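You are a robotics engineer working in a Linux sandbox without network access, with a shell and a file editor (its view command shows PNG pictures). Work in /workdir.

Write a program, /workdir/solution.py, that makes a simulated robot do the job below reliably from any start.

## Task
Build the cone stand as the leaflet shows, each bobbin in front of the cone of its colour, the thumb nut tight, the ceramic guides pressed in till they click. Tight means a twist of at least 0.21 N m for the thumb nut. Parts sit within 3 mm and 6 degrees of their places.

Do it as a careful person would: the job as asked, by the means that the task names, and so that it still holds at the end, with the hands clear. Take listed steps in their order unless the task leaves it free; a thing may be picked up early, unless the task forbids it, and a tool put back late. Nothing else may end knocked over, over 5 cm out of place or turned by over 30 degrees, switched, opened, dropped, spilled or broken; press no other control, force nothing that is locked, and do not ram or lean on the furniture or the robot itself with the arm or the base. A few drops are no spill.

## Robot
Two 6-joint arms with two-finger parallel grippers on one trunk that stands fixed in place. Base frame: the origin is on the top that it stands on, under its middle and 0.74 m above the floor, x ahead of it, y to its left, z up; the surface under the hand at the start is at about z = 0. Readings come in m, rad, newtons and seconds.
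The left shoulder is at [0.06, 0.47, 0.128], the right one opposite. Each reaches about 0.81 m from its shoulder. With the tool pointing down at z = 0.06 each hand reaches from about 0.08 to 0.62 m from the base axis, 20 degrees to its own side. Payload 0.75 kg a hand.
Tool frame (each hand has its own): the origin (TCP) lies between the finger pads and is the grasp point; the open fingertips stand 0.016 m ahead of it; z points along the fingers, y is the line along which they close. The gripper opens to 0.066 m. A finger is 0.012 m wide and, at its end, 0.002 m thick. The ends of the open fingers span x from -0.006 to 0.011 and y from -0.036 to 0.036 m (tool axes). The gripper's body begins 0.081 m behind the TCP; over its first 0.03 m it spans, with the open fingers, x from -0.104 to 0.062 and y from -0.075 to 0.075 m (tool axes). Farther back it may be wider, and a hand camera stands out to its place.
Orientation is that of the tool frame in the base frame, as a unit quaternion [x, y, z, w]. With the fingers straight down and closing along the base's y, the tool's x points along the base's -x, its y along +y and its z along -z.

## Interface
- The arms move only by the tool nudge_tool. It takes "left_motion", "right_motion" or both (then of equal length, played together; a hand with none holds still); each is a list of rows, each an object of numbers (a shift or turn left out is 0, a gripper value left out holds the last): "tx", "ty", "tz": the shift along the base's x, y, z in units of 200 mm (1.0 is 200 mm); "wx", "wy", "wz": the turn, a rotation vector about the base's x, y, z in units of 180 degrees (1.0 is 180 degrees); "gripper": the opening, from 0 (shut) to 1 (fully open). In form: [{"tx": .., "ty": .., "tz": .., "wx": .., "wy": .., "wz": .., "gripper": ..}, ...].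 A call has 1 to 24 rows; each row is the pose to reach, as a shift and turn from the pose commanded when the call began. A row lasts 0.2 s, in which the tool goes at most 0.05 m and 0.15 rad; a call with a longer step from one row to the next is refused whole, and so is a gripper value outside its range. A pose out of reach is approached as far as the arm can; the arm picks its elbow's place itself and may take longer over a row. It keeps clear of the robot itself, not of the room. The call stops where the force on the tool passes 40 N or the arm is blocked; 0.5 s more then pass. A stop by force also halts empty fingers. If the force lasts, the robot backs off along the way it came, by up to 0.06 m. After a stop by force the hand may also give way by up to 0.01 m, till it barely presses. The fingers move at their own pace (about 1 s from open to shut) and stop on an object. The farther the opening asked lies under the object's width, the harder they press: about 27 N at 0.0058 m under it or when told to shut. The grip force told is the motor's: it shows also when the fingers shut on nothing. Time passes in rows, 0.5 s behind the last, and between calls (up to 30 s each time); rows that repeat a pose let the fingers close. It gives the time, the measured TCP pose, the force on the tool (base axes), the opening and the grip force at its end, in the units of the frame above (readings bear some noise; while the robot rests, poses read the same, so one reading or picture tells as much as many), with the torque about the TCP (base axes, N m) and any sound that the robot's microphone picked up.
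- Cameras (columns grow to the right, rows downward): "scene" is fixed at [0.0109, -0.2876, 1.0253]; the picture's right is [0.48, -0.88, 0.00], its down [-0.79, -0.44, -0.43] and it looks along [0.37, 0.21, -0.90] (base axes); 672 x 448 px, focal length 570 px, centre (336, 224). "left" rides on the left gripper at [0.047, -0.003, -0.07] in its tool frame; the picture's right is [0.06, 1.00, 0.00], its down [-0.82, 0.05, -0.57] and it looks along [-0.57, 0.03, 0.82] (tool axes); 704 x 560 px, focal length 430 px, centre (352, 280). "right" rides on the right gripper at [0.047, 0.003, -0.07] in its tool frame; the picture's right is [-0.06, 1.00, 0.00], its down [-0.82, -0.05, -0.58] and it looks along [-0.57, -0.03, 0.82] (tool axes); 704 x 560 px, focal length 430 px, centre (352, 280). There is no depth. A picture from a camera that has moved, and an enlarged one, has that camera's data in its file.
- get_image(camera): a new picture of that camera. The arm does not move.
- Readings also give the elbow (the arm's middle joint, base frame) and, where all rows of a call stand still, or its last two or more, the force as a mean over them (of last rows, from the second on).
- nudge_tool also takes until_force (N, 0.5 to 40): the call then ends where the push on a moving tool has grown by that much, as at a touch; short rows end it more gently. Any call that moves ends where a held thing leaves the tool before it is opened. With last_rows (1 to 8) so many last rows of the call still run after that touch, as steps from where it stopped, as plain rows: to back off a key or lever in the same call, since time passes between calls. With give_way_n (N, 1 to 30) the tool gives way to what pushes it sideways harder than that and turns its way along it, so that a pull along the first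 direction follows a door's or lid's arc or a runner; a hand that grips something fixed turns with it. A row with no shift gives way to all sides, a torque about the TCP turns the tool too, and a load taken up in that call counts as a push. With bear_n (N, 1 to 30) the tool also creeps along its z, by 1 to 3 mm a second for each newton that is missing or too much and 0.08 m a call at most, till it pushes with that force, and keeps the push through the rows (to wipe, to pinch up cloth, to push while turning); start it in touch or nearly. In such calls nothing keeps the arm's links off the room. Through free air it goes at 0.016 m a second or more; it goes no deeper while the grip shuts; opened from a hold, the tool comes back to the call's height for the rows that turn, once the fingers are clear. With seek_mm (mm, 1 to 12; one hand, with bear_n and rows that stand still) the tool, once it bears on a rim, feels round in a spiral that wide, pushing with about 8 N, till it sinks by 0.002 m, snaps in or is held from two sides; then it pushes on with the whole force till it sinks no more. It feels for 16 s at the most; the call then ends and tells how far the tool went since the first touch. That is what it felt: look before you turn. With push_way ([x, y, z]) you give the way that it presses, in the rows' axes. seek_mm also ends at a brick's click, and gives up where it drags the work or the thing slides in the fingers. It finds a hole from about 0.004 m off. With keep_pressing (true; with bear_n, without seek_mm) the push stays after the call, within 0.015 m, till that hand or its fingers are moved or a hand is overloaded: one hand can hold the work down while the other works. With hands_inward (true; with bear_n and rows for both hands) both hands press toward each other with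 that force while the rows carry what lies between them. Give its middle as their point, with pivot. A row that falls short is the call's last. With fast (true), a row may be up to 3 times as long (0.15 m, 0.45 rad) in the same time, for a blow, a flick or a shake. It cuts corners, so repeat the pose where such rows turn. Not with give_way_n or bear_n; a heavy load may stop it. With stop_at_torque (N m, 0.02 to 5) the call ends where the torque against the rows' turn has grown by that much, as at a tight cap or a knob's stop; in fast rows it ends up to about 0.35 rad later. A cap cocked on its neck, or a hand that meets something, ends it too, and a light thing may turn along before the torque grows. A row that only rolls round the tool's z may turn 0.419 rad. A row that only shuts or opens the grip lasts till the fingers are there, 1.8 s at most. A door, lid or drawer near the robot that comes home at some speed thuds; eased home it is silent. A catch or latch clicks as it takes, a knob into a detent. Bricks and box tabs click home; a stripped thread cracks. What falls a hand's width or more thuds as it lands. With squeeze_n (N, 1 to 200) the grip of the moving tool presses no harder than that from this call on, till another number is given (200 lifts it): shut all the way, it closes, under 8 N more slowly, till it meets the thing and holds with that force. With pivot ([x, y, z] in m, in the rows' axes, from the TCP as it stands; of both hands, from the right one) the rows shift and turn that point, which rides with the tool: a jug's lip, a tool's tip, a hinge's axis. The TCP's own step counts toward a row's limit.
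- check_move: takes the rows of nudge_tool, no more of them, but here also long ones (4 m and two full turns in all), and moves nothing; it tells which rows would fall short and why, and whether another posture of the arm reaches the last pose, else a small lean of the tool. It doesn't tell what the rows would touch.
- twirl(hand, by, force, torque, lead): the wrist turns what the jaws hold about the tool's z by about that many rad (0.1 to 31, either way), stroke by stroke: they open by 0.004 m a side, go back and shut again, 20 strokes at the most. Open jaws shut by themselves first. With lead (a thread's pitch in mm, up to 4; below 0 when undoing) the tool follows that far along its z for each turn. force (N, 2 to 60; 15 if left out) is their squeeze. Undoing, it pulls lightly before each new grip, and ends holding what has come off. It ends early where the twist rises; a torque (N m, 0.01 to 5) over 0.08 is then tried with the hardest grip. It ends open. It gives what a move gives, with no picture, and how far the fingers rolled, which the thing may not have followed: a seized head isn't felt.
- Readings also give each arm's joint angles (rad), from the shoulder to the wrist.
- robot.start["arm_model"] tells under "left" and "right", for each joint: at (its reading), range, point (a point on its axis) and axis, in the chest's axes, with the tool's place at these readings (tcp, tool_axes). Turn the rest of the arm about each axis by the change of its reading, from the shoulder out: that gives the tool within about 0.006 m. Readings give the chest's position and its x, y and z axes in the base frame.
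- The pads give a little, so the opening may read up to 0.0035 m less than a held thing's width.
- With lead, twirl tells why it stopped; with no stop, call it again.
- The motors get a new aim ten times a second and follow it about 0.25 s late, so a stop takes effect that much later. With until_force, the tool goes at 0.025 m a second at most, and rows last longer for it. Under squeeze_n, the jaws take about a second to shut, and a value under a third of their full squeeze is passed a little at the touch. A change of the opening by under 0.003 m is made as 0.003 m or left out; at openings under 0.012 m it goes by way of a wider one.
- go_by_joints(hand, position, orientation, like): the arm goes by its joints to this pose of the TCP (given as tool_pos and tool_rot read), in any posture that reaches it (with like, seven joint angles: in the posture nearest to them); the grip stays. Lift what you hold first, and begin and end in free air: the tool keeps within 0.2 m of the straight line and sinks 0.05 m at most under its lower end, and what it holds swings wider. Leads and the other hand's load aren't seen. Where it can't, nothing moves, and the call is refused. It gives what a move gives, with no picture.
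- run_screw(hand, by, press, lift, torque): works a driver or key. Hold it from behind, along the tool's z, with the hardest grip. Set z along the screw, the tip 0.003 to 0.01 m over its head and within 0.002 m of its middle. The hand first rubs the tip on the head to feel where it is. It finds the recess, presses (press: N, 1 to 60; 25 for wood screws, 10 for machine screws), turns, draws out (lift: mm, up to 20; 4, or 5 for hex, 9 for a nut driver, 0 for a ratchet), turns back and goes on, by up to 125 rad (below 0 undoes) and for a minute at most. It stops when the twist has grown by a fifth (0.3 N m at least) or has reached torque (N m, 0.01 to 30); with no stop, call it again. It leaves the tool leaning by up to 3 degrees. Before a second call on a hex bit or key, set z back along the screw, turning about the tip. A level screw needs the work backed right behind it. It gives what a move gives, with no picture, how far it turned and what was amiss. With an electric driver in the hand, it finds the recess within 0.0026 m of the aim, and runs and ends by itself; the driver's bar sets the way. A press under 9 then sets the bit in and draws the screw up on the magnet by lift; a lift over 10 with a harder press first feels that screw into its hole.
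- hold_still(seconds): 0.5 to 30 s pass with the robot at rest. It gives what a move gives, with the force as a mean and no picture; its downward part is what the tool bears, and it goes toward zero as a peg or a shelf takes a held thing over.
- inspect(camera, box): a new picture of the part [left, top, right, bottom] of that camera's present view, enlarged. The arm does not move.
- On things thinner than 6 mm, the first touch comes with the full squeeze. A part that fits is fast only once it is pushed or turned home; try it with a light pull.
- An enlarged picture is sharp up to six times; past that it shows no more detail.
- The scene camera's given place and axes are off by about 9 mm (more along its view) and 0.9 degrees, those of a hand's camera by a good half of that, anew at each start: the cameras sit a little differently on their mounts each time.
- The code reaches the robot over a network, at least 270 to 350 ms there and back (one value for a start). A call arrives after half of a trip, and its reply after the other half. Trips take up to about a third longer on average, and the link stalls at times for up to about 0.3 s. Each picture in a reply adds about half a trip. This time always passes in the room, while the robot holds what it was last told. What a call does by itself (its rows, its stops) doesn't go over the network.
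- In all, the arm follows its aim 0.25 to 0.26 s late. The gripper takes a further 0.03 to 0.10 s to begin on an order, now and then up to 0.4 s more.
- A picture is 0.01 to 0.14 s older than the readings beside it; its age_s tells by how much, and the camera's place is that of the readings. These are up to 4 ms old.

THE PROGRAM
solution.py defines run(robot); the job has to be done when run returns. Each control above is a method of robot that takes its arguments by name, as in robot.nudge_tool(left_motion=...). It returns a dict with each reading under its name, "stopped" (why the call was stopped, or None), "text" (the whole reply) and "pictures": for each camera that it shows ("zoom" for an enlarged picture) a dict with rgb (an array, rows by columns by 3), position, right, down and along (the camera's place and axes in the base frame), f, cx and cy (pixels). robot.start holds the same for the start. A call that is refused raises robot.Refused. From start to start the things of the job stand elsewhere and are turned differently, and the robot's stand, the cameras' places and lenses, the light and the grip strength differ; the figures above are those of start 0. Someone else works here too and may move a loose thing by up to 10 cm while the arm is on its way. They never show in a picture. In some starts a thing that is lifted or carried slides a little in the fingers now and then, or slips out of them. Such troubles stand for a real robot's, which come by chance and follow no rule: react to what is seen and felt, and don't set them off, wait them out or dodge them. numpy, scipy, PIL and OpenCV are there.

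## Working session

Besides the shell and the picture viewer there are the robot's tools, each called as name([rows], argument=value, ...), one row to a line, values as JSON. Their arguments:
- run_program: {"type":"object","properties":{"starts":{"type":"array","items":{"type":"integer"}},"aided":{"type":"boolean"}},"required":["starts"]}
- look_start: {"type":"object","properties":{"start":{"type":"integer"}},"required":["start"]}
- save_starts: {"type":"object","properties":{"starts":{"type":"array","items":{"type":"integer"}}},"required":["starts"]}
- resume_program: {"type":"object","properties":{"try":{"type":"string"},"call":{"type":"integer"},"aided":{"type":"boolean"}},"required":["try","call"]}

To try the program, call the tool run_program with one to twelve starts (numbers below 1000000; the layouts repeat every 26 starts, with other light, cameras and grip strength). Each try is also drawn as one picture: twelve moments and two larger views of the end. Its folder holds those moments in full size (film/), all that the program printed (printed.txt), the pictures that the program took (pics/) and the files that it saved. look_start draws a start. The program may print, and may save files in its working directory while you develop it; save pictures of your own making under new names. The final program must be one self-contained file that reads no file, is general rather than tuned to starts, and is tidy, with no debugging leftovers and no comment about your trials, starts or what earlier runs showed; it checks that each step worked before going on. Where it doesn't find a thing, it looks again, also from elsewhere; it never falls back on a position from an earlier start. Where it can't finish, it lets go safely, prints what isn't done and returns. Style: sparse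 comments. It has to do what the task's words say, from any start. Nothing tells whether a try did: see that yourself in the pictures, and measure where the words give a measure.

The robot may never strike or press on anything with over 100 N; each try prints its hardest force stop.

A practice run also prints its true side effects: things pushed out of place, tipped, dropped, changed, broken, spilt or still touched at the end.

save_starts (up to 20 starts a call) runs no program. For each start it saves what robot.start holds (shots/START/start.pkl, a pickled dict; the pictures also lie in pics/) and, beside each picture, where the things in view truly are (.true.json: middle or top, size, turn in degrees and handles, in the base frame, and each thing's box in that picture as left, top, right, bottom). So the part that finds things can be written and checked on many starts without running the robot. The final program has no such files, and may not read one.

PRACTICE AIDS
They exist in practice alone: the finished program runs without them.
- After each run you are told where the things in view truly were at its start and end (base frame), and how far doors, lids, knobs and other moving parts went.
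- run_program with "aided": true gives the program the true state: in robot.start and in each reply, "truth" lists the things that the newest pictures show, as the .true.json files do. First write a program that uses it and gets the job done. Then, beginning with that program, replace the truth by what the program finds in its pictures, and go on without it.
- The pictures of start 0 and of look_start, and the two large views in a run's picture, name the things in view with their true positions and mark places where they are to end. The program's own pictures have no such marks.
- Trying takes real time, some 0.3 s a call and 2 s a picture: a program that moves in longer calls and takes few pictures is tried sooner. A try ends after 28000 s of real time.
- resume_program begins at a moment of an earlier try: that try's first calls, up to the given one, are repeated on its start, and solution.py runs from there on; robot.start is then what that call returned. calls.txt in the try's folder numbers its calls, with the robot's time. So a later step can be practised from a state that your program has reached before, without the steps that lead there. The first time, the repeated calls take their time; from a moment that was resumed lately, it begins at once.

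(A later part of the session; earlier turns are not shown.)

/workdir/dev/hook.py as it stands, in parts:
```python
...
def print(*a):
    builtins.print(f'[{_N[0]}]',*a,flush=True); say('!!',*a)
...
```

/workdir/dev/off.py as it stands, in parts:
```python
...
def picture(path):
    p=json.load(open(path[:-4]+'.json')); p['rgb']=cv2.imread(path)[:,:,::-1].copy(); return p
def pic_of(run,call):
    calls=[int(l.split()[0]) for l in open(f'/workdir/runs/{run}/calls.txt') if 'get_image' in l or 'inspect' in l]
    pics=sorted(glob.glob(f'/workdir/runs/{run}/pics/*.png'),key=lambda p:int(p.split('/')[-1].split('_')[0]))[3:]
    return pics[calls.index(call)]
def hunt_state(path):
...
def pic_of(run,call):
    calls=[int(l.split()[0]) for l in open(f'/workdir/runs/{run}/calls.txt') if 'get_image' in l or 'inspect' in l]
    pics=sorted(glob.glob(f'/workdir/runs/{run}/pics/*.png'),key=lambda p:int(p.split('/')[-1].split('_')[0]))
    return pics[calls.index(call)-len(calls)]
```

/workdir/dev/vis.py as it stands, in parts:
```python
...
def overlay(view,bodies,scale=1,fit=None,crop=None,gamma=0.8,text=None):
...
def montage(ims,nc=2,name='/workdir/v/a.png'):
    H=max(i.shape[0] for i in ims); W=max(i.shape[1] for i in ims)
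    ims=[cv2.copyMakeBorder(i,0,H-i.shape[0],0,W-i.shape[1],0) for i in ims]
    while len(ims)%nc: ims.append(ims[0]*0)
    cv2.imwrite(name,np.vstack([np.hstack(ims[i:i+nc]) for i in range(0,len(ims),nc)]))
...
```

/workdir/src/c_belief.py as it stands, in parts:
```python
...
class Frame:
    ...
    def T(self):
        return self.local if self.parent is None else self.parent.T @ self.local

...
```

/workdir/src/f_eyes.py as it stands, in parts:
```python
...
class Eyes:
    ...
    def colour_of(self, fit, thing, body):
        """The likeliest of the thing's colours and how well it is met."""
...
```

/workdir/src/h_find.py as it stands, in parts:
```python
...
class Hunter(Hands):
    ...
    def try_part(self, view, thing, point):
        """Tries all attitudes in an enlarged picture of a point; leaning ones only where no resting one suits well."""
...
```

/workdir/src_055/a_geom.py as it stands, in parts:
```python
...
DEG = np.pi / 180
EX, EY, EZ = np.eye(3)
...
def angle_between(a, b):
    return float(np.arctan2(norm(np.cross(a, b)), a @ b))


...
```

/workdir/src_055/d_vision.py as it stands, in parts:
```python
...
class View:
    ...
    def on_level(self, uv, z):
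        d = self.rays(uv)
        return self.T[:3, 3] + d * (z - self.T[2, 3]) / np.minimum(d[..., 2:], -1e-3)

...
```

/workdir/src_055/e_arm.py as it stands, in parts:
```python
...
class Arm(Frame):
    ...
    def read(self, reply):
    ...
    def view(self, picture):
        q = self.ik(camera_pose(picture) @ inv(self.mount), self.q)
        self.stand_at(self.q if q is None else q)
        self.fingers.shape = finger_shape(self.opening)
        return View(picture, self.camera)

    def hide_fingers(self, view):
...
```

run_program(starts=[312,313,314,315,317,318,321,323,324,327,329,332])

```text
start 312: the program ran to its end; ended at 1548 s after 772 calls; force stops 0; side effects: none; picture: runs/056_start312/film.png
truly, at the start (base frame, m): cone stand base middle [0.331, -0.147, 0.021], turned 31.0 degrees; square mast middle [0.448, -0.493, 0.121], turned -92.0 degrees; spindle middle [0.331, 0.044, 0.062], turned 81.0 degrees; cone dish middle [0.358, 0.217, 0.015], turned 81.0 degrees; felt pad middle [0.261, 0.127, 0.02], turned 81.0 degrees; cone holder middle [0.26, 0.252, 0.027], turned 110.0 degrees; brown thread cone middle [0.428, 0.115, 0.05], turned 81.0 degrees; large brown bobbin middle [0.391, -0.52, 0.015], turned 176.0 degrees; spindle middle [0.411, 0.031, 0.062], turned 81.0 degrees; cone dish middle [0.344, 0.128, 0.015], turned 81.0 degrees; felt pad middle [0.25, 0.05, 0.02], turned 81.0 degrees; cone holder middle [0.275, 0.192, 0.027], turned 81.0 degrees; blue thread cone middle [0.442, 0.204, 0.05], turned 81.0 degrees; large blue bobbin middle [0.375, -0.45, 0.015], turned 88.0 degrees; guide arm middle [0.301, -0.418, 0.022], turned -92.0 degrees; thick washer middle [0.446, -0.418, 0.019], turned 88.0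 degrees
truly, at the end (base frame, m): cone stand base middle [0.228, -0.077, 0.021], turned 1.0 degrees; square mast middle [0.228, -0.067, 0.126], turned 1.0 degrees; spindle middle [0.16, -0.068, 0.067], turned 57.0 degrees; cone dish middle [0.296, -0.066, 0.037], turned 85.0 degrees; brown thread cone middle [0.161, -0.068, 0.083], turned 40.0 degrees; large brown bobbin middle [0.203, -0.122, 0.02], turned 99.0 degrees; cone dish middle [0.16, -0.068, 0.037], turned 9.0 degrees; blue thread cone middle [0.296, -0.067, 0.083], turned 76.0 degrees; large blue bobbin middle [0.254, -0.122, 0.02], turned 136.0 degrees; guide arm middle [0.228, -0.067, 0.218], turned -3.0 degrees; thick washer middle [0.228, -0.068, 0.225], turned 105.0 degrees; thumb nut middle [0.228, -0.067, 0.236], turned 58.0 degrees; ceramic thread guide middle [0.296, -0.07, 0.224], turned 114.0 degrees; ceramic thread guide middle [0.16, -0.064, 0.224], turned -31.0 degrees; flannel middle [0.296, 0.395, 0.021], its own corners [[0.317, 0.384, 0.001], [0.221, 0.417, 0.001], [0.352, 0.322, 0.029], [0.426, 0.338, 0.005]], 25% lying open; mast parts board middle [0.369, -0.421, 0.02], turned -92.0 degrees
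[278] DROP holder [235.  35. 138.]
[279] >> nudge_tool None thud
[280] the holder slipped in the fingers; trying again
[373] DROP cone [440. 202. 169.]
[374] >> nudge_tool None thud
[375] the cone slipped in the fingers; trying again
[416] the cone sits 2 mm off its place; trying again
[487] DROP guide arm [ 306. -410.  124.]
[488] >> nudge_tool None thud
[489] the guide arm slipped in the fingers; trying again
[637] twist 0.36
[650] DROP guide [ 390. -399.  257.]
[651] >> nudge_tool None thud
[652] the guide slipped in the fingers; trying again
[729] skew -3.4
[738] skew -2.5
[746] skew -3.2
[757] skew -2.9
[767] skew -3.1
[769] skew -3.1
[771] skew -3.1
[772] The cone stand is built.

start 313: the program ran to its end; ended at 1989 s after 849 calls; force stops 0; side effects: none; picture: runs/056_start313/film.png
truly, at the start (base frame, m): cone stand base middle [0.346, -0.155, 0.021], turned -151.0 degrees; square mast middle [0.457, -0.477, 0.121], turned -85.0 degrees; spindle middle [0.353, 0.057, 0.062], turned 87.0 degrees; cone dish middle [0.361, 0.232, 0.015], turned 87.0 degrees; felt pad middle [0.274, 0.133, 0.02], turned 87.0 degrees; cone holder middle [0.284, 0.255, 0.027], turned 87.0 degrees; brown thread cone middle [0.442, 0.138, 0.05], turned 87.0 degrees; large brown bobbin middle [0.383, -0.498, 0.015], turned 95.0 degrees; spindle middle [0.433, 0.053, 0.062], turned 87.0 degrees; cone dish middle [0.357, 0.142, 0.015], turned 87.0 degrees; felt pad middle [0.271, 0.055, 0.02], turned 87.0 degrees; cone holder middle [0.417, 0.199, 0.027], turned 3.0 degrees; large blue bobbin middle [0.379, -0.444, 0.015], turned 95.0 degrees; guide arm middle [0.302, -0.42, 0.022], turned -85.0 degrees; thick washer middle [0.446, -0.403,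 0.019], turned 95.0 degrees; thumb nut middle [0.44, -0.333, 0.018], turned 95.0 degrees
truly, at the end (base frame, m): cone stand base middle [0.223, -0.059, 0.021], turned 178.0 degrees; square mast middle [0.223, -0.069, 0.126], turned -2.0 degrees; cone dish middle [0.155, -0.066, 0.037], turned 0.0 degrees; felt pad middle [0.155, -0.066, 0.039], turned 9.0 degrees; brown thread cone middle [0.292, -0.072, 0.083], turned 74.0 degrees; large brown bobbin middle [0.251, -0.015, 0.02], turned 97.0 degrees; cone dish middle [0.291, -0.071, 0.037], turned 27.0 degrees; felt pad middle [0.291, -0.072, 0.039], turned 164.0 degrees; blue thread cone middle [0.155, -0.066, 0.083], turned 42.0 degrees; large blue bobbin middle [0.199, -0.013, 0.02], turned 142.0 degrees; guide arm middle [0.223, -0.069, 0.219], turned 0.0 degrees; thick washer middle [0.223, -0.07, 0.225], turned 141.0 degrees; thumb nut middle [0.395, -0.265, 0.009], turned -114.0 degrees; ceramic thread guide middle [0.368, -0.334, 0.019], turned 94.0 degrees; ceramic thread guide middle [0.372, -0.389, 0.019], turned 94.0 degrees; flannel middle [0.296, 0.395, 0.021], its own corners [[0.317, 0.384, 0.001], [0.221, 0.417, 0.001], [0.352, 0.322, 0.029], [0.426, 0.338, 0.005]], 25% lying open
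[51] leaflet True [ 534. -192.    1.] 0 553
[201] DROP felt [273.  54. 117.]
[203] the felt slipped in the fingers; trying again
[330] DROP cone [434. 178. 192.]
[331] >> nudge_tool None thud
[332] the cone slipped in the fingers; trying again
[430] >> nudge_tool stopped in row 5 (right hand): the held thing left the tool; the commanded  None
[430] the guide arm slipped in the fingers; trying again
[444] DROP guide arm [ 312. -200.  237.]
[445] >> nudge_tool None thud
[446] the guide arm slipped in the fingers; trying again
[536] the guide arm does not go in; trying again
[588] DROP nut [ 340. -143.  218.]
[589] >> nudge_tool None thud
[590] the nut slipped in the fingers; trying again
[847] Stopped: the nut is nowhere to be seen
[849] Not done: nut 1 is not fitted; guide 1 is not fitted; guide 2 is not fitted

start 314: the program ran to its end; ended at 1401 s after 677 calls; force stops 0; side effects: none; picture: runs/056_start314/film.png
truly, at the start (base frame, m): cone stand base middle [0.367, -0.016, 0.021], turned 22.0 degrees; square mast middle [0.439, -0.385, 0.121], turned -96.0 degrees; spindle middle [0.355, 0.14, 0.062], turned 90.0 degrees; cone dish middle [0.355, 0.315, 0.015], turned 90.0 degrees; felt pad middle [0.273, 0.212, 0.02], turned 90.0 degrees; cone holder middle [0.274, 0.391, 0.011], turned -33.0 degrees; brown thread cone middle [0.44, 0.225, 0.05], turned 90.0 degrees; large brown bobbin middle [0.363, -0.392, 0.015], turned 84.0 degrees; spindle middle [0.435, 0.14, 0.062], turned 90.0 degrees; cone dish middle [0.355, 0.225, 0.015], turned 90.0 degrees; felt pad middle [0.273, 0.134, 0.02], turned 90.0 degrees; cone holder middle [0.277, 0.278, 0.027], turned 90.0 degrees; blue thread cone middle [0.44, 0.315, 0.05],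 turned 90.0 degrees; large blue bobbin middle [0.355, -0.324, 0.015], turned -10.0 degrees; guide arm middle [0.297, -0.3, 0.022], turned -96.0 degrees; thick washer middle [0.442, -0.31, 0.019], turned 84.0 degrees
truly, at the end (base frame, m): cone stand base middle [0.219, -0.077, 0.021], turned 20.0 degrees; square mast middle [0.216, -0.068, 0.126], turned 22.0 degrees; cone dish middle [0.279, -0.044, 0.037], turned -112.0 degrees; felt pad middle [0.279, -0.044, 0.039], turned -44.0 degrees; brown thread cone middle [0.152, -0.091, 0.083], turned -23.0 degrees; large brown bobbin middle [0.211, -0.128, 0.02], turned -174.0 degrees; spindle middle [0.28, -0.044, 0.067], turned 67.0 degrees; cone dish middle [0.152, -0.092, 0.037], turned -15.0 degrees; felt pad middle [0.152, -0.092, 0.039], turned -13.0 degrees; blue thread cone middle [0.279, -0.045, 0.083], turned 31.0 degrees; large blue bobbin middle [0.26, -0.11, 0.02], turned 133.0 degrees; guide arm middle [0.215, -0.068, 0.218], turned -160.0 degrees; thick washer middle [0.216, -0.067, 0.225], turned 133.0 degrees; thumb nut middle [0.216, -0.068, 0.236], turned 11.0 degrees; ceramic thread guide middle [0.279, -0.044, 0.224], turned 122.0 degrees; ceramic thread guide middle [0.152, -0.091, 0.224], turned 130.0 degrees
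[82] DROP bobbin [ 324. -243.   62.]
[84] the bobbin slipped in the fingers; trying again
[205] DROP dish [358. 161. 121.]
[207] the dish slipped in the fingers; trying again
[245] DROP felt [233.  24. 127.]
[246] >> nudge_tool None thud
[247] the felt slipped in the fingers; trying again
[285] DROP felt [276. 142. 125.]
[286] >> nudge_tool None thud
[287] the felt slipped in the fingers; trying again
[599] twist 0.34
[663] skew -2.2
[672] skew -0.6
[674] skew -0.6
[676] skew -0.5
[677] The cone stand is built.

start 315: the program ran to its end; ended at 1473 s after 721 calls; force stops 1, the hardest at 43 N; side effects: cs arm was dropped, not set down; picture: runs/056_start315/film.png
truly, at the start (base frame, m): cone stand base middle [0.403, -0.11, 0.021], turned -95.0 degrees; square mast middle [0.445, -0.459, 0.121], turned -90.0 degrees; spindle middle [0.342, 0.103, 0.062], turned 91.0 degrees; cone dish middle [0.338, 0.278, 0.015], turned 91.0 degrees; felt pad middle [0.258, 0.173, 0.02], turned 91.0 degrees; cone holder middle [0.231, 0.306, 0.027], turned -141.0 degrees; brown thread cone middle [0.425, 0.19, 0.05], turned 91.0 degrees; large brown bobbin middle [0.37, -0.474, 0.015], turned 90.0 degrees; spindle middle [0.422, 0.105, 0.062], turned 91.0 degrees; cone dish middle [0.34, 0.188, 0.015], turned 91.0 degrees; felt pad middle [0.26, 0.095, 0.02], turned 91.0 degrees; cone holder middle [0.277, 0.245, 0.027], turned 64.0 degrees; blue thread cone middle [0.423, 0.28, 0.05], turned 91.0 degrees; large blue bobbin middle [0.37, -0.419, 0.015], turned 90.0 degrees; guide arm middle [0.295, -0.389, 0.022], turned -90.0 degrees; thick washer middle [0.44, -0.384, 0.019], turned 90.0 degrees
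truly, at the end (base frame, m): cone stand base middle [0.189, -0.072, 0.021], turned -139.0 degrees; square mast middle [0.195, -0.079, 0.126], turned -49.0 degrees; cone dish middle [0.144, -0.124, 0.037], turned 123.0 degrees; brown thread cone middle [0.244, -0.032, 0.083], turned 36.0 degrees; large brown bobbin middle [0.178, -0.021, 0.02], turned -172.0 degrees; spindle middle [0.144, -0.123, 0.067], turned 41.0 degrees; cone dish middle [0.246, -0.034, 0.037], turned 74.0 degrees; felt pad middle [0.246, -0.035, 0.039], turned 54.0 degrees; blue thread cone middle [0.142, -0.122, 0.083], turned -38.0 degrees; large blue bobbin middle [0.139, -0.054, 0.02], turned 154.0 degrees; guide arm middle [0.261, -0.141, 0.005], turned -134.0 degrees; thick washer middle [0.44, -0.384, 0.019], turned 90.0 degrees; thumb nut middle [0.446, -0.297, 0.018], turned -33.0 degrees; ceramic thread guide middle [0.37, -0.309, 0.019], turned 90.0 degrees; ceramic thread guide middle [0.37, -0.364, 0.019], turned 90.0 degrees; flannel middle [0.296, 0.445, 0.021], its own corners [[0.317, 0.435, 0.001], [0.221, 0.467, 0.001], [0.352, 0.372, 0.029], [0.426, 0.388, 0.005]], 25% lying open
[51] leaflet True [526. -90.   1.] 1 547
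[147] DROP spindle [260. -66. 155.]
[149] the spindle slipped in the fingers; trying again
[248] DROP felt [262.  97.  87.]
[250] the felt slipped in the fingers; trying again
[448] DROP guide arm [ 263. -143.  234.]
[449] >> nudge_tool None thud
[450] the guide arm slipped in the fingers; trying again
[528] >> nudge_tool None thud
[530] the guide arm does not show where it should be; trying again
[543] >> nudge_tool stopped in row 3 (right hand): the force on the tool passed its limit at 43 None
[543] the right hand met something; trying again
[568] >> nudge_tool None thud
[570] the guide arm does not show where it should be; trying again
[596] >> nudge_tool None thud
[598] the guide arm does not show where it should be; trying again
[633] the guide arm does not show where it should be; trying again
[669] the guide arm does not show where it should be; trying again
[680] the fingers do not get round the guide arm; trying again
[712] the guide arm does not show where it should be; trying again
[718] no hand can get at the guide arm; trying again
[720] Stopped: the guide arm could not be fitted
[721] Not done: guide arm 1 is not fitted; washer 1 is not fitted; nut 1 is not fitted; guide 1 is not fitted; guide 2 is not fitted

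start 317: the program ran to its end; ended at 1835 s after 808 calls; force stops 0; side effects: none; picture: runs/056_start317/film.png
truly, at the start (base frame, m): cone stand base middle [0.357, -0.152, 0.021], turned 6.0 degrees; square mast middle [0.424, -0.476, 0.121], turned -91.0 degrees; spindle middle [0.355, 0.04, 0.062], turned 90.0 degrees; cone dish middle [0.355, 0.215, 0.015], turned 90.0 degrees; felt pad middle [0.273, 0.112, 0.02], turned 90.0 degrees; brown thread cone middle [0.44, 0.125, 0.05], turned 90.0 degrees; large brown bobbin middle [0.348, -0.489, 0.015], turned 89.0 degrees; spindle middle [0.435, 0.04, 0.062], turned 90.0 degrees; cone dish middle [0.355, 0.125, 0.015], turned 90.0 degrees; felt pad middle [0.273, 0.034, 0.02], turned 90.0 degrees; cone holder middle [0.507, 0.015, 0.011], turned 79.0 degrees; blue thread cone middle [0.44, 0.215, 0.05], turned 90.0 degrees; large blue bobbin middle [0.35, -0.434, 0.015], turned 89.0 degrees; guide arm middle [0.275, -0.402, 0.022], turned -91.0 degrees; thick washer middle [0.42, -0.401, 0.019], turned 89.0 degrees; thumb nut middle [0.422, -0.331, 0.018], turned 89.0 degrees
truly, at the end (base frame, m): cone stand base middle [0.236, -0.089, 0.021], turned 7.0 degrees; square mast middle [0.235, -0.079, 0.126], turned 7.0 degrees; cone dish middle [0.303, -0.072, 0.037], turned -57.0 degrees; felt pad middle [0.303, -0.071, 0.039], turned 29.0 degrees; brown thread cone middle [0.167, -0.088, 0.083], turned -42.0 degrees; large brown bobbin middle [0.215, -0.137, 0.02], turned -71.0 degrees; spindle middle [0.302, -0.071, 0.067], turned 76.0 degrees; cone dish middle [0.167, -0.088, 0.037], turned -1.0 degrees; felt pad middle [0.167, -0.087, 0.039], turned 59.0 degrees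; blue thread cone middle [0.303, -0.072, 0.083], turned 12.0 degrees; large blue bobbin middle [0.267, -0.131, 0.02], turned 145.0 degrees; guide arm middle [0.235, -0.08, 0.218], turned -173.0 degrees; thick washer middle [0.234, -0.08, 0.225], turned 116.0 degrees; thumb nut middle [0.235, -0.079, 0.236], turned 137.0 degrees; ceramic thread guide middle [0.302, -0.071, 0.224], turned -73.0 degrees; ceramic thread guide middle [0.167, -0.088, 0.224], turned 152.0 degrees
[108] leaflet True [ 522. -148.    1.] -2 550
[354] DROP holder [494.  16.  78.]
[356] the holder slipped in the fingers; trying again
[433] DROP cone [434. 124. 143.]
[434] >> nudge_tool None thud
[435] the cone slipped in the fingers; trying again
[577] DROP washer [ 406. -298.  135.]
[578] >> nudge_tool None thud
[579] the washer slipped in the fingers; trying again
[696] twist 0.32
[734] DROP guide [ 339. -328.  141.]
[735] >> nudge_tool None thud
[736] the guide slipped in the fingers; trying again
[803] skew 0.6
[805] skew 0.6
[807] skew 0.6
[808] The cone stand is built.

start 318: the program ran to its end; ended at 1478 s after 729 calls; force stops 0; side effects: none; picture: runs/056_start318/film.png
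truly, at the start (base frame, m): cone stand base middle [0.337, -0.046, 0.021], turned 20.0 degrees; square mast middle [0.448, -0.396, 0.121], turned -90.0 degrees; spindle middle [0.333, 0.124, 0.062], turned 83.0 degrees; cone dish middle [0.353, 0.298, 0.015], turned 83.0 degrees; felt pad middle [0.26, 0.205, 0.02], turned 83.0 degrees; cone holder middle [0.293, 0.371, 0.011], turned -5.0 degrees; brown thread cone middle [0.427, 0.199, 0.05], turned 83.0 degrees; large brown bobbin middle [0.373, -0.411, 0.015], turned 90.0 degrees; spindle middle [0.413, 0.115, 0.062], turned 83.0 degrees; cone dish middle [0.343, 0.209, 0.015], turned 83.0 degrees; felt pad middle [0.251, 0.128, 0.02], turned 83.0 degrees; cone holder middle [0.282, 0.302, 0.027], turned -102.0 degrees; blue thread cone middle [0.438, 0.288, 0.05], turned 83.0 degrees; large blue bobbin middle [0.363, -0.339, 0.015], turned 136.0 degrees; guide arm middle [0.298, -0.326, 0.022], turned -90.0 degrees; thick washer middle [0.443, -0.321, 0.019], turned 90.0 degrees
truly, at the end (base frame, m): cone stand base middle [0.228, -0.079, 0.021], turned 19.0 degrees; square mast middle [0.225, -0.07, 0.126], turned 19.0 degrees; cone dish middle [0.289, -0.048, 0.037], turned 67.0 degrees; brown thread cone middle [0.16, -0.092, 0.083], turned 20.0 degrees; large brown bobbin middle [0.218, -0.13, 0.02], turned 173.0 degrees; spindle middle [0.29, -0.048, 0.067], turned 45.0 degrees; cone dish middle [0.161, -0.092, 0.037], turned 0.0 degrees; felt pad middle [0.161, -0.092, 0.039], turned 35.0 degrees; blue thread cone middle [0.289, -0.047, 0.083], turned 30.0 degrees; large blue bobbin middle [0.268, -0.113, 0.02], turned 99.0 degrees; guide arm middle [0.225, -0.07, 0.218], turned -161.0 degrees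; thick washer middle [0.225, -0.07, 0.225], turned 116.0 degrees; thumb nut middle [0.225, -0.07, 0.236], turned 90.0 degrees; ceramic thread guide middle [0.289, -0.048, 0.224], turned 125.0 degrees; ceramic thread guide middle [0.16, -0.092, 0.224], turned -158.0 degrees; flannel middle [0.298, 0.497, 0.018], its own corners [[0.317, 0.485, 0.001], [0.221, 0.517, 0.001], [0.353, 0.424, 0.027], [0.426, 0.438, 0.005]], 26% lying open
[55] DROP bobbin [ 376. -408.  130.]
[56] >> nudge_tool None thud
[57] the bobbin slipped in the fingers; trying again
[159] DROP spindle [350.  19. 155.]
[160] >> nudge_tool None thud
[161] the spindle slipped in the fingers; trying again
[207] DROP dish [316. 122. 118.]
[209] the dish slipped in the fingers; trying again
[297] DROP felt [255. 206.  91.]
[299] the felt slipped in the fingers; trying again
[320] the left arm cannot reach [ 0.283 -0.053  0.065]; trying again
[654] twist 0.33
[724] skew 0.3
[726] skew 0.4
[728] skew 0.4
[729] The cone stand is built.

start 321: the program ran to its end; ended at 2204 s after 899 calls; force stops 0; side effects: none; picture: runs/056_start321/film.png
truly, at the start (base frame, m): cone stand base middle [0.342, -0.068, 0.021], turned -92.0 degrees; square mast middle [0.435, -0.4, 0.121], turned -90.0 degrees; spindle middle [0.335, 0.144, 0.062], turned 75.0 degrees; cone dish middle [0.391, 0.345, 0.015], turned 173.0 degrees; felt pad middle [0.274, 0.234, 0.02], turned 75.0 degrees; cone holder middle [0.31, 0.352, 0.027], turned 75.0 degrees; brown thread cone middle [0.439, 0.204, 0.05], turned 75.0 degrees; large brown bobbin middle [0.36, -0.415, 0.015], turned 90.0 degrees; spindle middle [0.412, 0.123, 0.062], turned 75.0 degrees; cone dish middle [0.357, 0.226, 0.015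], turned 75.0 degrees; felt pad middle [0.254, 0.159, 0.02], turned 75.0 degrees; cone holder middle [0.295, 0.297, 0.027], turned 75.0 degrees; blue thread cone middle [0.462, 0.291, 0.05], turned 75.0 degrees; large blue bobbin middle [0.374, -0.354, 0.015], turned 128.0 degrees; guide arm middle [0.285, -0.33, 0.022], turned -90.0 degrees; thick washer middle [0.43, -0.325, 0.019], turned 90.0 degrees
truly, at the end (base frame, m): cone stand base middle [0.205, -0.046, 0.021], turned -134.0 degrees; square mast middle [0.212, -0.053, 0.126], turned -43.0 degrees; cone dish middle [0.165, -0.103, 0.037], turned -175.0 degrees; felt pad middle [0.166, -0.103, 0.039], turned 107.0 degrees; brown thread cone middle [0.259, -0.004, 0.083], turned 42.0 degrees; large brown bobbin middle [0.19, 0.003, 0.02], turned 145.0 degrees; cone dish middle [0.259, -0.004, 0.037], turned 51.0 degrees; blue thread cone middle [0.165, -0.103, 0.083], turned 159.0 degrees; large blue bobbin middle [0.155, -0.035, 0.02], turned -171.0 degrees; guide arm middle [0.212, -0.054, 0.219], turned -130.0 degrees; thick washer middle [0.212, -0.053, 0.225], turned 83.0 degrees; thumb nut middle [0.276, -0.1, 0.009], turned 100.0 degrees; ceramic thread guide middle [0.359, -0.251, 0.019], turned 90.0 degrees; ceramic thread guide middle [0.359, -0.306, 0.019], turned 90.0 degrees; flannel middle [0.296, 0.495, 0.021], its own corners [[0.317, 0.485, 0.001], [0.221, 0.517, 0.001], [0.352, 0.422, 0.029], [0.426, 0.438, 0.005]], 25% lying open; mast parts board middle [0.353, -0.331, 0.02], turned -90.0 degrees
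[44] leaflet True [536. -33.   1.] -1 557
[55] no free way for the right hand; trying again
[57] no free way for the right hand; trying again
[100] no free way for the right hand; trying again
[102] no free way for the right hand; trying again
[363] DROP cone [387.  87. 212.]
[364] >> nudge_tool None thud
[365] the cone slipped in the fingers; trying again
[555] DROP guide arm [ 290. -307.  128.]
[556] >> nudge_tool None thud
[557] the guide arm slipped in the fingers; trying again
[597] DROP washer [ 327. -116.  189.]
[598] >> nudge_tool None thud
[599] the washer slipped in the fingers; trying again
[634] DROP nut [300. -89. 203.]
[635] >> nudge_tool None thud
[636] the nut slipped in the fingers; trying again
[898] Stopped: the nut is nowhere to be seen
[899] Not done: nut 1 is not fitted; guide 1 is not fitted; guide 2 is not fitted

start 323: the program ran to its end; ended at 1844 s after 766 calls; force stops 0; side effects: none; picture: runs/056_start323/film.png
truly, at the start (base frame, m): cone stand base middle [0.35, -0.132, 0.021], turned 9.0 degrees; square mast middle [0.435, -0.492, 0.121], turned -82.0 degrees; spindle middle [0.349, 0.04, 0.062], turned 91.0 degrees; cone dish middle [0.347, 0.215, 0.015], turned 91.0 degrees; felt pad middle [0.266, 0.111, 0.02], turned 91.0 degrees; cone holder middle [0.265, 0.28, 0.011], turned -176.0 degrees; brown thread cone middle [0.433, 0.126, 0.05], turned 91.0 degrees; large brown bobbin middle [0.363, -0.517, 0.015], turned 98.0 degrees; spindle middle [0.429, 0.041, 0.062], turned 91.0 degrees; cone dish middle [0.348, 0.125, 0.015], turned 91.0 degrees; felt pad middle [0.267, 0.033, 0.02], turned 91.0 degrees; cone holder middle [0.288, 0.187, 0.027], turned -17.0 degrees; blue thread cone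 middle [0.432, 0.216, 0.05], turned 91.0 degrees; large blue bobbin middle [0.355, -0.463, 0.015], turned 98.0 degrees; guide arm middle [0.277, -0.443, 0.022], turned -82.0 degrees; thick washer middle [0.42, -0.418, 0.019], turned 98.0 degrees
truly, at the end (base frame, m): cone stand base middle [0.226, -0.08, 0.021], turned 4.0 degrees; square mast middle [0.225, -0.07, 0.126], turned 4.0 degrees; cone dish middle [0.293, -0.066, 0.037], turned 18.0 degrees; felt pad middle [0.293, -0.067, 0.039], turned 18.0 degrees; brown thread cone middle [0.157, -0.075, 0.083], turned 1.0 degrees; large brown bobbin middle [0.202, -0.127, 0.02], turned 106.0 degrees; cone dish middle [0.157, -0.075, 0.037], turned 10.0 degrees; felt pad middle [0.157, -0.075, 0.039], turned 78.0 degrees; blue thread cone middle [0.293, -0.067, 0.083], turned 103.0 degrees; large blue bobbin middle [0.254, -0.124, 0.02], turned -142.0 degrees; guide arm middle [0.225, -0.071, 0.219], turned 6.0 degrees; thick washer middle [0.226, -0.07, 0.225], turned 134.0 degrees; thumb nut middle [0.435, -0.312, 0.018], turned -171.0 degrees; ceramic thread guide middle [0.346, -0.37, 0.017], turned -112.0 degrees; ceramic thread guide middle [0.344, -0.408, 0.019], turned 98.0 degrees; flannel middle [0.297, 0.397, 0.017], its own corners [[0.317, 0.385, 0.001], [0.22, 0.417, 0.001], [0.352, 0.324, 0.028], [0.426, 0.338, 0.005]], 26% lying open
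[46] leaflet True [521. -64.   1.] -1 544
[274] DROP holder [284. 169. 174.]
[275] >> nudge_tool None thud
[276] the holder slipped in the fingers; trying again
[468] DROP washer [ 412. -418.   89.]
[470] the washer slipped in the fingers; trying again
[506] DROP nut [ 405. -347.   91.]
[508] the nut slipped in the fingers; trying again
[764] Stopped: the nut is nowhere to be seen
[766] Not done: nut 1 is not fitted; guide 1 is not fitted; guide 2 is not fitted

start 324: the program ran to its end; ended at 1765 s after 832 calls; force stops 0; side effects: none; picture: runs/056_start324/film.png
truly, at the start (base frame, m): cone stand base middle [0.361, -0.199, 0.021], turned 173.0 degrees; square mast middle [0.449, -0.505, 0.121], turned -89.0 degrees; spindle middle [0.344, 0.042, 0.062], turned 84.0 degrees; cone dish middle [0.362, 0.216, 0.015], turned 84.0 degrees; felt pad middle [0.27, 0.122, 0.02], turned 84.0 degrees; cone holder middle [0.287, 0.244, 0.027], turned 84.0 degrees; brown thread cone middle [0.437, 0.118, 0.05], turned 84.0 degrees; large brown bobbin middle [0.374, -0.521, 0.015], turned 91.0 degrees; spindle middle [0.423, 0.034, 0.062], turned 84.0 degrees; cone dish middle [0.353, 0.127, 0.015], turned 84.0 degrees; felt pad middle [0.261, 0.045, 0.02], turned 84.0 degrees; cone holder middle [0.281, 0.187, 0.027], turned 84.0 degrees; blue thread cone middle [0.463, 0.24, 0.05], turned -138.0 degrees; large blue bobbin middle [0.373, -0.466, 0.015], turned 91.0 degrees; guide arm middle [0.298, -0.437, 0.022], turned -89.0 degrees; thick washer middle [0.443, -0.43, 0.019], turned 91.0 degrees
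truly, at the end (base frame, m): cone stand base middle [0.218, -0.065, 0.021], turned 172.0 degrees; square mast middle [0.217, -0.075, 0.126], turned -8.0 degrees; cone dish middle [0.15, -0.065, 0.037], turned -6.0 degrees; felt pad middle [0.15, -0.065, 0.039], turned 109.0 degrees; brown thread cone middle [0.284, -0.085, 0.083], turned 95.0 degrees; large brown bobbin middle [0.251, -0.024, 0.02], turned -174.0 degrees; spindle middle [0.15, -0.065, 0.067], turned 52.0 degrees; cone dish middle [0.284, -0.085, 0.037], turned 15.0 degrees; felt pad middle [0.284, -0.085, 0.039], turned -15.0 degrees; blue thread cone middle [0.15, -0.064, 0.083], turned 130.0 degrees; large blue bobbin middle [0.2, -0.016, 0.02], turned -161.0 degrees; guide arm middle [0.217, -0.074, 0.218], turned 172.0 degrees; thumb nut middle [0.217, -0.075, 0.236], turned 86.0 degrees; ceramic thread guide middle [0.15, -0.065, 0.224], turned 137.0 degrees; ceramic thread guide middle [0.284, -0.083, 0.224], turned 111.0 degrees; flannel middle [0.296, 0.395, 0.021], its own corners [[0.317, 0.385, 0.001], [0.221, 0.417, 0.001], [0.352, 0.322, 0.029], [0.426, 0.338, 0.005]], 25% lying open
[125] DROP bobbin [ 396. -337.  162.]
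[126] >> nudge_tool None thud
[127] the bobbin slipped in the fingers; trying again
[217] DROP dish [353. 125. 137.]
[218] >> nudge_tool None thud
[219] the dish slipped in the fingers; trying again
[280] DROP felt [261.  46. 114.]
[281] >> nudge_tool None thud
[282] the felt slipped in the fingers; trying again
[629] twist 0.32
[640] DROP guide [ 379. -389.  149.]
[641] >> nudge_tool None thud
[642] the guide slipped in the fingers; trying again
[691] the guide cannot be set down as it is held; trying again
[779] the guide does not show where it should be; trying again
[827] skew 0.8
[829] skew 0.8
[831] skew 0.8
[832] The cone stand is built.

start 327: the program crashed; ended at 271 s after 131 calls; force stops 0; side effects: none; picture: runs/056_start327/film.png
truly, at the start (base frame, m): cone stand base middle [0.314, -0.116, 0.021], turned -22.0 degrees; square mast middle [0.453, -0.441, 0.121], turned -69.0 degrees; spindle middle [0.355, 0.09, 0.062], turned 90.0 degrees; cone dish middle [0.355, 0.265, 0.015], turned 90.0 degrees; felt pad middle [0.273, 0.162, 0.02], turned 90.0 degrees; cone holder middle [0.277, 0.285, 0.027], turned 90.0 degrees; brown thread cone middle [0.44, 0.175, 0.05], turned 90.0 degrees; large brown bobbin middle [0.397, -0.467, 0.015], turned 45.0 degrees; spindle middle [0.435, 0.09, 0.062], turned 90.0 degrees; cone dish middle [0.355, 0.175, 0.015], turned 90.0 degrees; felt pad middle [0.273, 0.084, 0.02], turned 90.0 degrees; cone holder middle [0.277, 0.228, 0.027], turned 90.0 degrees; blue thread cone middle [0.44, 0.265, 0.05], turned 90.0 degrees; large blue bobbin middle [0.369, -0.43, 0.015], turned 111.0 degrees; guide arm middle [0.288, -0.428, 0.022], turned -69.0 degrees; thick washer middle [0.422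, -0.372, 0.019], turned 111.0 degrees
truly, at the end (base frame, m): cone stand base middle [0.213, -0.074, 0.021], turned 9.0 degrees; square mast middle [0.452, -0.441, 0.121], turned -69.0 degrees; spindle middle [0.144, -0.075, 0.067], turned 54.0 degrees; cone dish middle [0.355, 0.265, 0.015], turned 90.0 degrees; felt pad middle [0.273, 0.162, 0.02], turned 90.0 degrees; cone holder middle [0.277, 0.285, 0.027], turned 90.0 degrees; brown thread cone middle [0.44, 0.175, 0.05], turned 90.0 degrees; large brown bobbin middle [0.194, -0.123, 0.02], turned -18.0 degrees; spindle middle [0.435, 0.09, 0.062], turned 90.0 degrees; cone dish middle [0.355, 0.175, 0.015], turned 90.0 degrees; felt pad middle [0.273, 0.084, 0.02], turned 90.0 degrees; cone holder middle [0.277, 0.228, 0.027], turned 90.0 degrees; blue thread cone middle [0.44, 0.265, 0.05], turned 90.0 degrees; large blue bobbin middle [0.246, -0.115, 0.02], turned 149.0 degrees; guide arm middle [0.287, -0.428, 0.022], turned -69.0 degrees; thick washer middle [0.421, -0.372, 0.019], turned 111.0 degrees
<module>
  File "solution.py", line 2588, in run
    job.build()
    ~~~~~~~~~^^
  File "solution.py", line 2556, in build
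    self.step(*self.todo[0])
    ~~~~~~~~~^^^^^^^^^^^^^^^
  File "solution.py", line 2628, in <lambda>
    old=getattr(cls,name); setattr(cls,name,lambda self,*a,**k:f(old,self,*a,**k))
                                                               ~^^^^^^^^^^^^^^^^^
  File "solution.py", line 2753, in _
    old(self,kind,side)
    ~~~^^^^^^^^^^^^^^^^
  File "solution.py", line 2628, in <lambda>
    old=getattr(cls,name); setattr(cls,name,lambda self,*a,**k:f(old,self,*a,**k))
                                                               ~^^^^^^^^^^^^^^^^^
  File "solution.py", line 2716, in _
    checkpoint(self,f'{kind}{side}'.replace(' ','')); old(self,kind,side)
                                                      ~~~^^^^^^^^^^^^^^^^
  File "solution.py", line 2551, in step
    self.fit_part(part, seat, {'cone': self.release_centred, 'guide arm': self.release_turned}.get(kind, self.release))
    ~~~~~~~~~~~~~^^^^^^^^^^^^^^^^^^^^^^^^^^^^^^^^^^^^^^^^^^^^^^^^^^^^^^^^^^^^^^^^^^^^^^^^^^^^^^^^^^^^^^^^^^^^^^^^^^^^^^
  File "solution.py", line 2211, in fit_part
    arm = self.worker if self.worker.load else self.fetch(part, seat)
                                               ~~~~~~~~~~^^^^^^^^^^^^
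  File "solution.py", line 2188, in fetch
    self.locate(part)
    ~~~~~~~~~~~^^^^^^
  File "solution.py", line 1679, in locate
    if not thing.large and self.find_strays():
                           ~~~~~~~~~~~~~~~~^^
  File "solution.py", line 1647, in find_strays
    self.locate(thing)
    ~~~~~~~~~~~^^^^^^^
  File "solution.py", line 1678, in locate
    view = self.view_of(arm, thing.middle, distance, nth)
  File "solution.py", line 2628, in <lambda>
    old=getattr(cls,name); setattr(cls,name,lambda self,*a,**k:f(old,self,*a,**k))
                                                               ~^^^^^^^^^^^^^^^^^
  File "solution.py", line 2725, in _
    v=old(self,*a,**k)
  File "solution.py", line 1620, in view_of
    for n, T in enumerate(self.viewpoints(arm, np.asarray(target, float), distance)):
                ~~~~~~~~~^^^^^^^^^^^^^^^^^^^^^^^^^^^^^^^^^^^^^^^^^^^^^^^^^^^^^^^^^^^
  File "solution.py", line 1439, in viewpoints
    R = hand_axes(0.6 * arm.bearing(target) + turn, tilt)
                        ^^^^^^^^^^^
AttributeError: 'NoneType' object has no attribute 'bearing'

start 329: the program crashed; ended at 533 s after 216 calls; force stops 0; side effects: none; picture: runs/056_start329/film.png
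truly, at the start (base frame, m): cone stand base middle [0.313, -0.063, 0.021], turned -54.0 degrees; square mast middle [0.435, -0.4, 0.121], turned -90.0 degrees; spindle middle [0.355, 0.14, 0.062], turned 90.0 degrees; cone dish middle [0.355, 0.315, 0.015], turned 90.0 degrees; felt pad middle [0.273, 0.212, 0.02], turned 90.0 degrees; cone holder middle [0.277, 0.335, 0.027], turned 90.0 degrees; brown thread cone middle [0.44, 0.225, 0.05], turned 90.0 degrees; large brown bobbin middle [0.36, -0.415, 0.015], turned 90.0 degrees; spindle middle [0.435, 0.14, 0.062], turned 90.0 degrees; cone dish middle [0.355, 0.225, 0.015], turned 90.0 degrees; felt pad middle [0.273, 0.134, 0.02], turned 90.0 degrees; cone holder middle [0.296, 0.284, 0.027], turned 109.0 degrees; blue thread cone middle [0.44, 0.315, 0.05], turned 90.0 degrees; large blue bobbin middle [0.36, -0.36, 0.015], turned 90.0 degrees; guide arm middle [0.285, -0.33, 0.022], turned -90.0 degrees; thick washer middle [0.43, -0.325, 0.019], turned 90.0 degrees
truly, at the end (base frame, m): cone stand base middle [0.225, -0.08, 0.021], turned -13.0 degrees; square mast middle [0.434, -0.401, 0.121], turned -90.0 degrees; spindle middle [0.161, -0.054, 0.067], turned 107.0 degrees; cone dish middle [0.354, 0.316, 0.015], turned 90.0 degrees; felt pad middle [0.272, 0.213, 0.02], turned 90.0 degrees; cone holder middle [0.276, 0.336, 0.027], turned 90.0 degrees; brown thread cone middle [0.439, 0.225, 0.05], turned 90.0 degrees; large brown bobbin middle [0.19, -0.118, 0.02], turned -168.0 degrees; spindle middle [0.453, 0.198, 0.014], turned -56.0 degrees; cone dish middle [0.354, 0.226, 0.015], turned 90.0 degrees; felt pad middle [0.272, 0.135, 0.02], turned 90.0 degrees; cone holder middle [0.295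, 0.285, 0.027], turned 108.0 degrees; blue thread cone middle [0.439, 0.315, 0.05], turned 90.0 degrees; large blue bobbin middle [0.24, -0.13, 0.02], turned 34.0 degrees; guide arm middle [0.284, -0.33, 0.022], turned -90.0 degrees; thick washer middle [0.429, -0.326, 0.019], turned 90.0 degrees
<module>
  File "solution.py", line 2588, in run
    job.build()
    ~~~~~~~~~^^
  File "solution.py", line 2556, in build
    self.step(*self.todo[0])
    ~~~~~~~~~^^^^^^^^^^^^^^^
  File "solution.py", line 2628, in <lambda>
    old=getattr(cls,name); setattr(cls,name,lambda self,*a,**k:f(old,self,*a,**k))
                                                               ~^^^^^^^^^^^^^^^^^
  File "solution.py", line 2753, in _
    old(self,kind,side)
    ~~~^^^^^^^^^^^^^^^^
  File "solution.py", line 2628, in <lambda>
    old=getattr(cls,name); setattr(cls,name,lambda self,*a,**k:f(old,self,*a,**k))
                                                               ~^^^^^^^^^^^^^^^^^
  File "solution.py", line 2716, in _
    checkpoint(self,f'{kind}{side}'.replace(' ','')); old(self,kind,side)
                                                      ~~~^^^^^^^^^^^^^^^^
  File "solution.py", line 2551, in step
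    self.fit_part(part, seat, {'cone': self.release_centred, 'guide arm': self.release_turned}.get(kind, self.release))
    ~~~~~~~~~~~~~^^^^^^^^^^^^^^^^^^^^^^^^^^^^^^^^^^^^^^^^^^^^^^^^^^^^^^^^^^^^^^^^^^^^^^^^^^^^^^^^^^^^^^^^^^^^^^^^^^^^^^
  File "solution.py", line 2211, in fit_part
    arm = self.worker if self.worker.load else self.fetch(part, seat)
                                               ~~~~~~~~~~^^^^^^^^^^^^
  File "solution.py", line 2188, in fetch
    self.locate(part)
    ~~~~~~~~~~~^^^^^^
  File "solution.py", line 1679, in locate
    if not thing.large and self.find_strays():
                           ~~~~~~~~~~~~~~~~^^
  File "solution.py", line 1647, in find_strays
    self.locate(thing)
    ~~~~~~~~~~~^^^^^^^
  File "solution.py", line 1678, in locate
    view = self.view_of(arm, thing.middle, distance, nth)
  File "solution.py", line 2628, in <lambda>
    old=getattr(cls,name); setattr(cls,name,lambda self,*a,**k:f(old,self,*a,**k))
                                                               ~^^^^^^^^^^^^^^^^^
  File "solution.py", line 2725, in _
    v=old(self,*a,**k)
  File "solution.py", line 1620, in view_of
    for n, T in enumerate(self.viewpoints(arm, np.asarray(target, float), distance)):
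                ~~~~~~~~~^^^^^^^^^^^^^^^^^^^^^^^^^^^^^^^^^^^^^^^^^^^^^^^^^^^^^^^^^^^
  File "solution.py", line 1439, in viewpoints
    R = hand_axes(0.6 * arm.bearing(target) + turn, tilt)
                        ^^^^^^^^^^^
AttributeError: 'NoneType' object has no attribute 'bearing'

start 332: the program ran to its end; ended at 1704 s after 796 calls; force stops 0; side effects: none; picture: runs/056_start332/film.png
truly, at the start (base frame, m): cone stand base middle [0.394, -0.05, 0.021], turned -57.0 degrees; square mast middle [0.465, -0.399, 0.121], turned -84.0 degrees; spindle middle [0.347, 0.156, 0.062], turned 85.0 degrees; cone dish middle [0.362, 0.33, 0.015], turned 85.0 degrees; felt pad middle [0.272, 0.235, 0.02], turned 85.0 degrees; cone holder middle [0.286, 0.357, 0.027], turned 85.0 degrees; brown thread cone middle [0.439, 0.233, 0.05], turned 85.0 degrees; large brown bobbin middle [0.392, -0.422, 0.015], turned 96.0 degrees; spindle middle [0.427, 0.149, 0.062], turned 85.0 degrees; cone dish middle [0.354, 0.241, 0.015], turned 85.0 degrees; felt pad middle [0.265, 0.157, 0.02], turned 85.0 degrees; cone holder middle [0.281, 0.3, 0.027], turned 85.0 degrees; blue thread cone middle [0.447, 0.323, 0.05], turned 85.0 degrees; large blue bobbin middle [0.386, -0.368, 0.015], turned 96.0 degrees; guide arm middle [0.308, -0.346, 0.022], turned -84.0 degrees; thick washer middle [0.452, -0.325, 0.019], turned 96.0 degrees
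truly, at the end (base frame, m): cone stand base middle [0.214, -0.065, 0.021], turned -40.0 degrees; square mast middle [0.22, -0.058, 0.126], turned -130.0 degrees; cone dish middle [0.273, -0.101, 0.037], turned 110.0 degrees; felt pad middle [0.272, -0.101, 0.039], turned 19.0 degrees; brown thread cone middle [0.169, -0.015, 0.083], turned 47.0 degrees; large brown bobbin middle [0.165, -0.083, 0.02], turned 117.0 degrees; cone dish middle [0.168, -0.015, 0.037], turned 132.0 degrees; blue thread cone middle [0.272, -0.102, 0.083], turned -43.0 degrees; large blue bobbin middle [0.205, -0.117, 0.02], turned 150.0 degrees; guide arm middle [0.22, -0.058, 0.218], turned 140.0 degrees; thick washer middle [0.22, -0.058, 0.225], turned 140.0 degrees; thumb nut middle [0.22, -0.058, 0.236], turned 116.0 degrees; ceramic thread guide middle [0.272, -0.101, 0.224], turned 102.0 degrees; ceramic thread guide middle [0.168, -0.014, 0.224], turned 155.0 degrees; flannel middle [0.296, 0.495, 0.021], its own corners [[0.317, 0.485, 0.001], [0.221, 0.517, 0.001], [0.352, 0.422, 0.029], [0.426, 0.438, 0.005]], 25% lying open; mast parts board middle [0.373, -0.339, 0.02], turned -84.0 degrees
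[161] DROP dish [328. 156. 103.]
[163] the dish slipped in the fingers; trying again
[309] DROP holder [298. 298. 184.]
[310] >> nudge_tool None thud
[311] the holder slipped in the fingers; trying again
[428] DROP mast [ 435. -219.  238.]
[429] >> nudge_tool None thud
[430] the mast slipped in the fingers; trying again
[504] DROP guide arm [ 302. -221.  251.]
[505] >> nudge_tool None thud
[506] the guide arm slipped in the fingers; trying again
[696] twist 0.34
[791] skew -0.0
[793] skew -0.2
[795] skew -0.3
[796] The cone stand is built.
```

```bash
cd /workdir
for s in 323 313 321; do awk '/DROP nut/{a=1} a' runs/056_start$s/log.txt | grep -v "go miss\|grip" | head -16 | cut -c1-190 | sed 's/np.float64//g'; echo; done
```

```text
!! DROP nut [ 405. -347.   91.]
!! the nut slipped in the fingers; trying again
     vague l0.14/13
  [513] track 0.83 z1.9 1.0s righ86 guid72 MISS nut -0.01
   [514] trials nut n6 2.2s [((0.45), 180), ((0.42), 50), ((0.41), 50), ((0.36), 178)]
   [514] trials nut n6 1.1s [((0.35), 24), ((0.25), 148), ((0.2), 135), ((0.18), 141)]
   [514] try_part nut at [ 428. -316.   20.] 6.2s
   [515] trials nut n6 0.3s []
   [515] trials nut n6 0.1s []
   [515] try_part nut at [ 562. -236.   20.] 2.1s
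   [516] trials nut n6 0.2s []
   [516] trials nut n6 0.2s []
   [516] try_part nut at [ 558. -210.   20.] 1.6s
  [516] not found nut
   [517] trials nut n6 1.7s [((0.45), 180), ((0.44), 1), ((0.4), 50), ((0.37), 178)]
   [517] trials nut n6 0.8s [((0.34), 24), ((0.28), 2), ((0.24), 136), ((0.24), 138)]

!! DROP nut [ 340. -143.  218.]
!! >> nudge_tool None thud
!! the nut slipped in the fingers; trying again
  [595] track 0.75 z1.6 0.7s base71 leaf97 left71 righ72 bobb55 dish64 cone63 MISS felt 0.27
   [596] trials nut n2 0.6s [((0.39), 180), ((0.23), 180), ((0.24), 1)]
   [596] trials nut n6 0.8s [((0.18), 179)]
   [596] try_part nut at [ 375. -260.   20.] 3.5s
   [597] trials nut n6 1.5s [((0.34), 90), ((0.26), 90)]
   [597] trials nut n6 0.7s [((0.18), 87)]
   [597] try_part nut at [ 351. -258.   20.] 3.4s
   [598] trials nut n6 1.7s [((0.38), 180)]
   [598] trials nut n6 0.7s [((0.21), 178)]
   [598] try_part nut at [ 399. -262.   20.] 4.7s
  [598] not found nut
  [600] track 0.79 z1.1 0.7s base64 left87 dish68 cone77 MISS felt 0.35
   [601] trials nut n0 0.0s []

!! DROP nut [300. -89. 203.]
!! >> nudge_tool None thud
!! the nut slipped in the fingers; trying again
  [641] track 0.81 z1.4 0.5s base78 leaf97 left89 bobb41 bobb69 mast67 dish61 dish91 felt50 felt48 cone77 cone71
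   [642] trials nut n3 0.9s [((0.42), 180), ((0.38), 1), ((0.35), 180), ((0.35), 50)]
   [642] trials nut n6 0.8s [((0.31), 176), ((0.19), 139), ((0.18), 3), ((0.16), 149)]
   [642] try_part nut at [ 271. -112.   20.] 4.3s
   [643] trials nut n6 1.7s [((0.31), 0), ((0.29), 2), ((0.29), 51), ((0.27), 90)]
   [643] trials nut n6 0.9s [((0.14), 112)]
   [643] try_part nut at [ 263. -134.   20.] 4.4s
   [644] trials nut n6 2.4s [((0.23), 91)]
   [644] trials nut n6 1.2s [((0.15), 134)]
   [644] try_part nut at [275. -88.  20.] 5.3s
  [644] not found nut
  [646] track 0.78 z1.2 0.6s base74 left90 bobb69 bobb65 mast83 dish78 felt46 cone86
   [647] trials nut n6 1.6s [((0.54), 179), ((0.4), 179), ((0.39), 50), ((0.37), 50)]
```

```bash
cd /workdir && cat > dev/nut1.py <<'E'
exec(open('/workdir/dev/off.py').read())
def state(run,hunt,call):
    J,A,t,centre,radius,v=hunt_state(glob.glob(f'/workdir/runs/{run}/ck/{hunt:04d}_hunt*.pk')[0])
    z=A.hide_fingers(A.view(picture(pic_of(run,call)))); return J,A,t,v,z
CASES=[('056_start323',513,514,(.428,-.316,.02)),('056_start313',595,598,(.399,-.262,.02)),('056_start321',646,647,None),('056_start321',641,642,(.271,-.112,.02))]
if __name__=='__main__':
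  ims=[]
  for run,hunt,call,p in CASES:
    J,A,t,v,z=state(run,hunt,call); t.known=False; J.zoom=lambda *a:z
    p=z.on_level(z.c*0+(352,280),.012) if p is None else np.array(p)
    tr=J.try_part(v,t,p); m,T,_,fit=tr[0]; b=fit.bodies[0]
    print(run,m,b.support,b.seen,b.weakest,J.colour_of(fit,t,b),z.floor,np.round(b.T[:3,3]*1e3),round(angle_between(b.T[:3,2],EZ)/DEG),z.f)
    ims.append(overlay(z,None,.6,fit,gamma=.55))
  montage(ims,2)
E
export OMP_NUM_THREADS=1; python3 dev/nut1.py
```

```text
056_start323 0.4357887880464985 0.47922776436793224 190.10000000000002 0.4219198233583214 ('black', 0.8076702770529013) 0.01980343908071518 [ 432. -312.   27.] 180 1857.4
056_start313 0.3301501751668814 0.38907343513118836 167.1 0.3600628667174545 ('black', 0.8784138175823981) 0.012812384963035585 [ 399. -266.   15.] 180 1957.9
056_start321 0.5121716193215178 0.5701673549291937 186.60000000000002 0.5240349516520466 ('black', 0.8818281199339781) 0.013447165489196777 [ 272. -102.   19.] 179 1654.4
056_start321 0.43461831200341755 0.49298884771770324 178.2 0.4559784394807118 ('black', 0.7156713110333711) 0.012949986755847931 [ 272. -102.   18.] 180 1543.7
```

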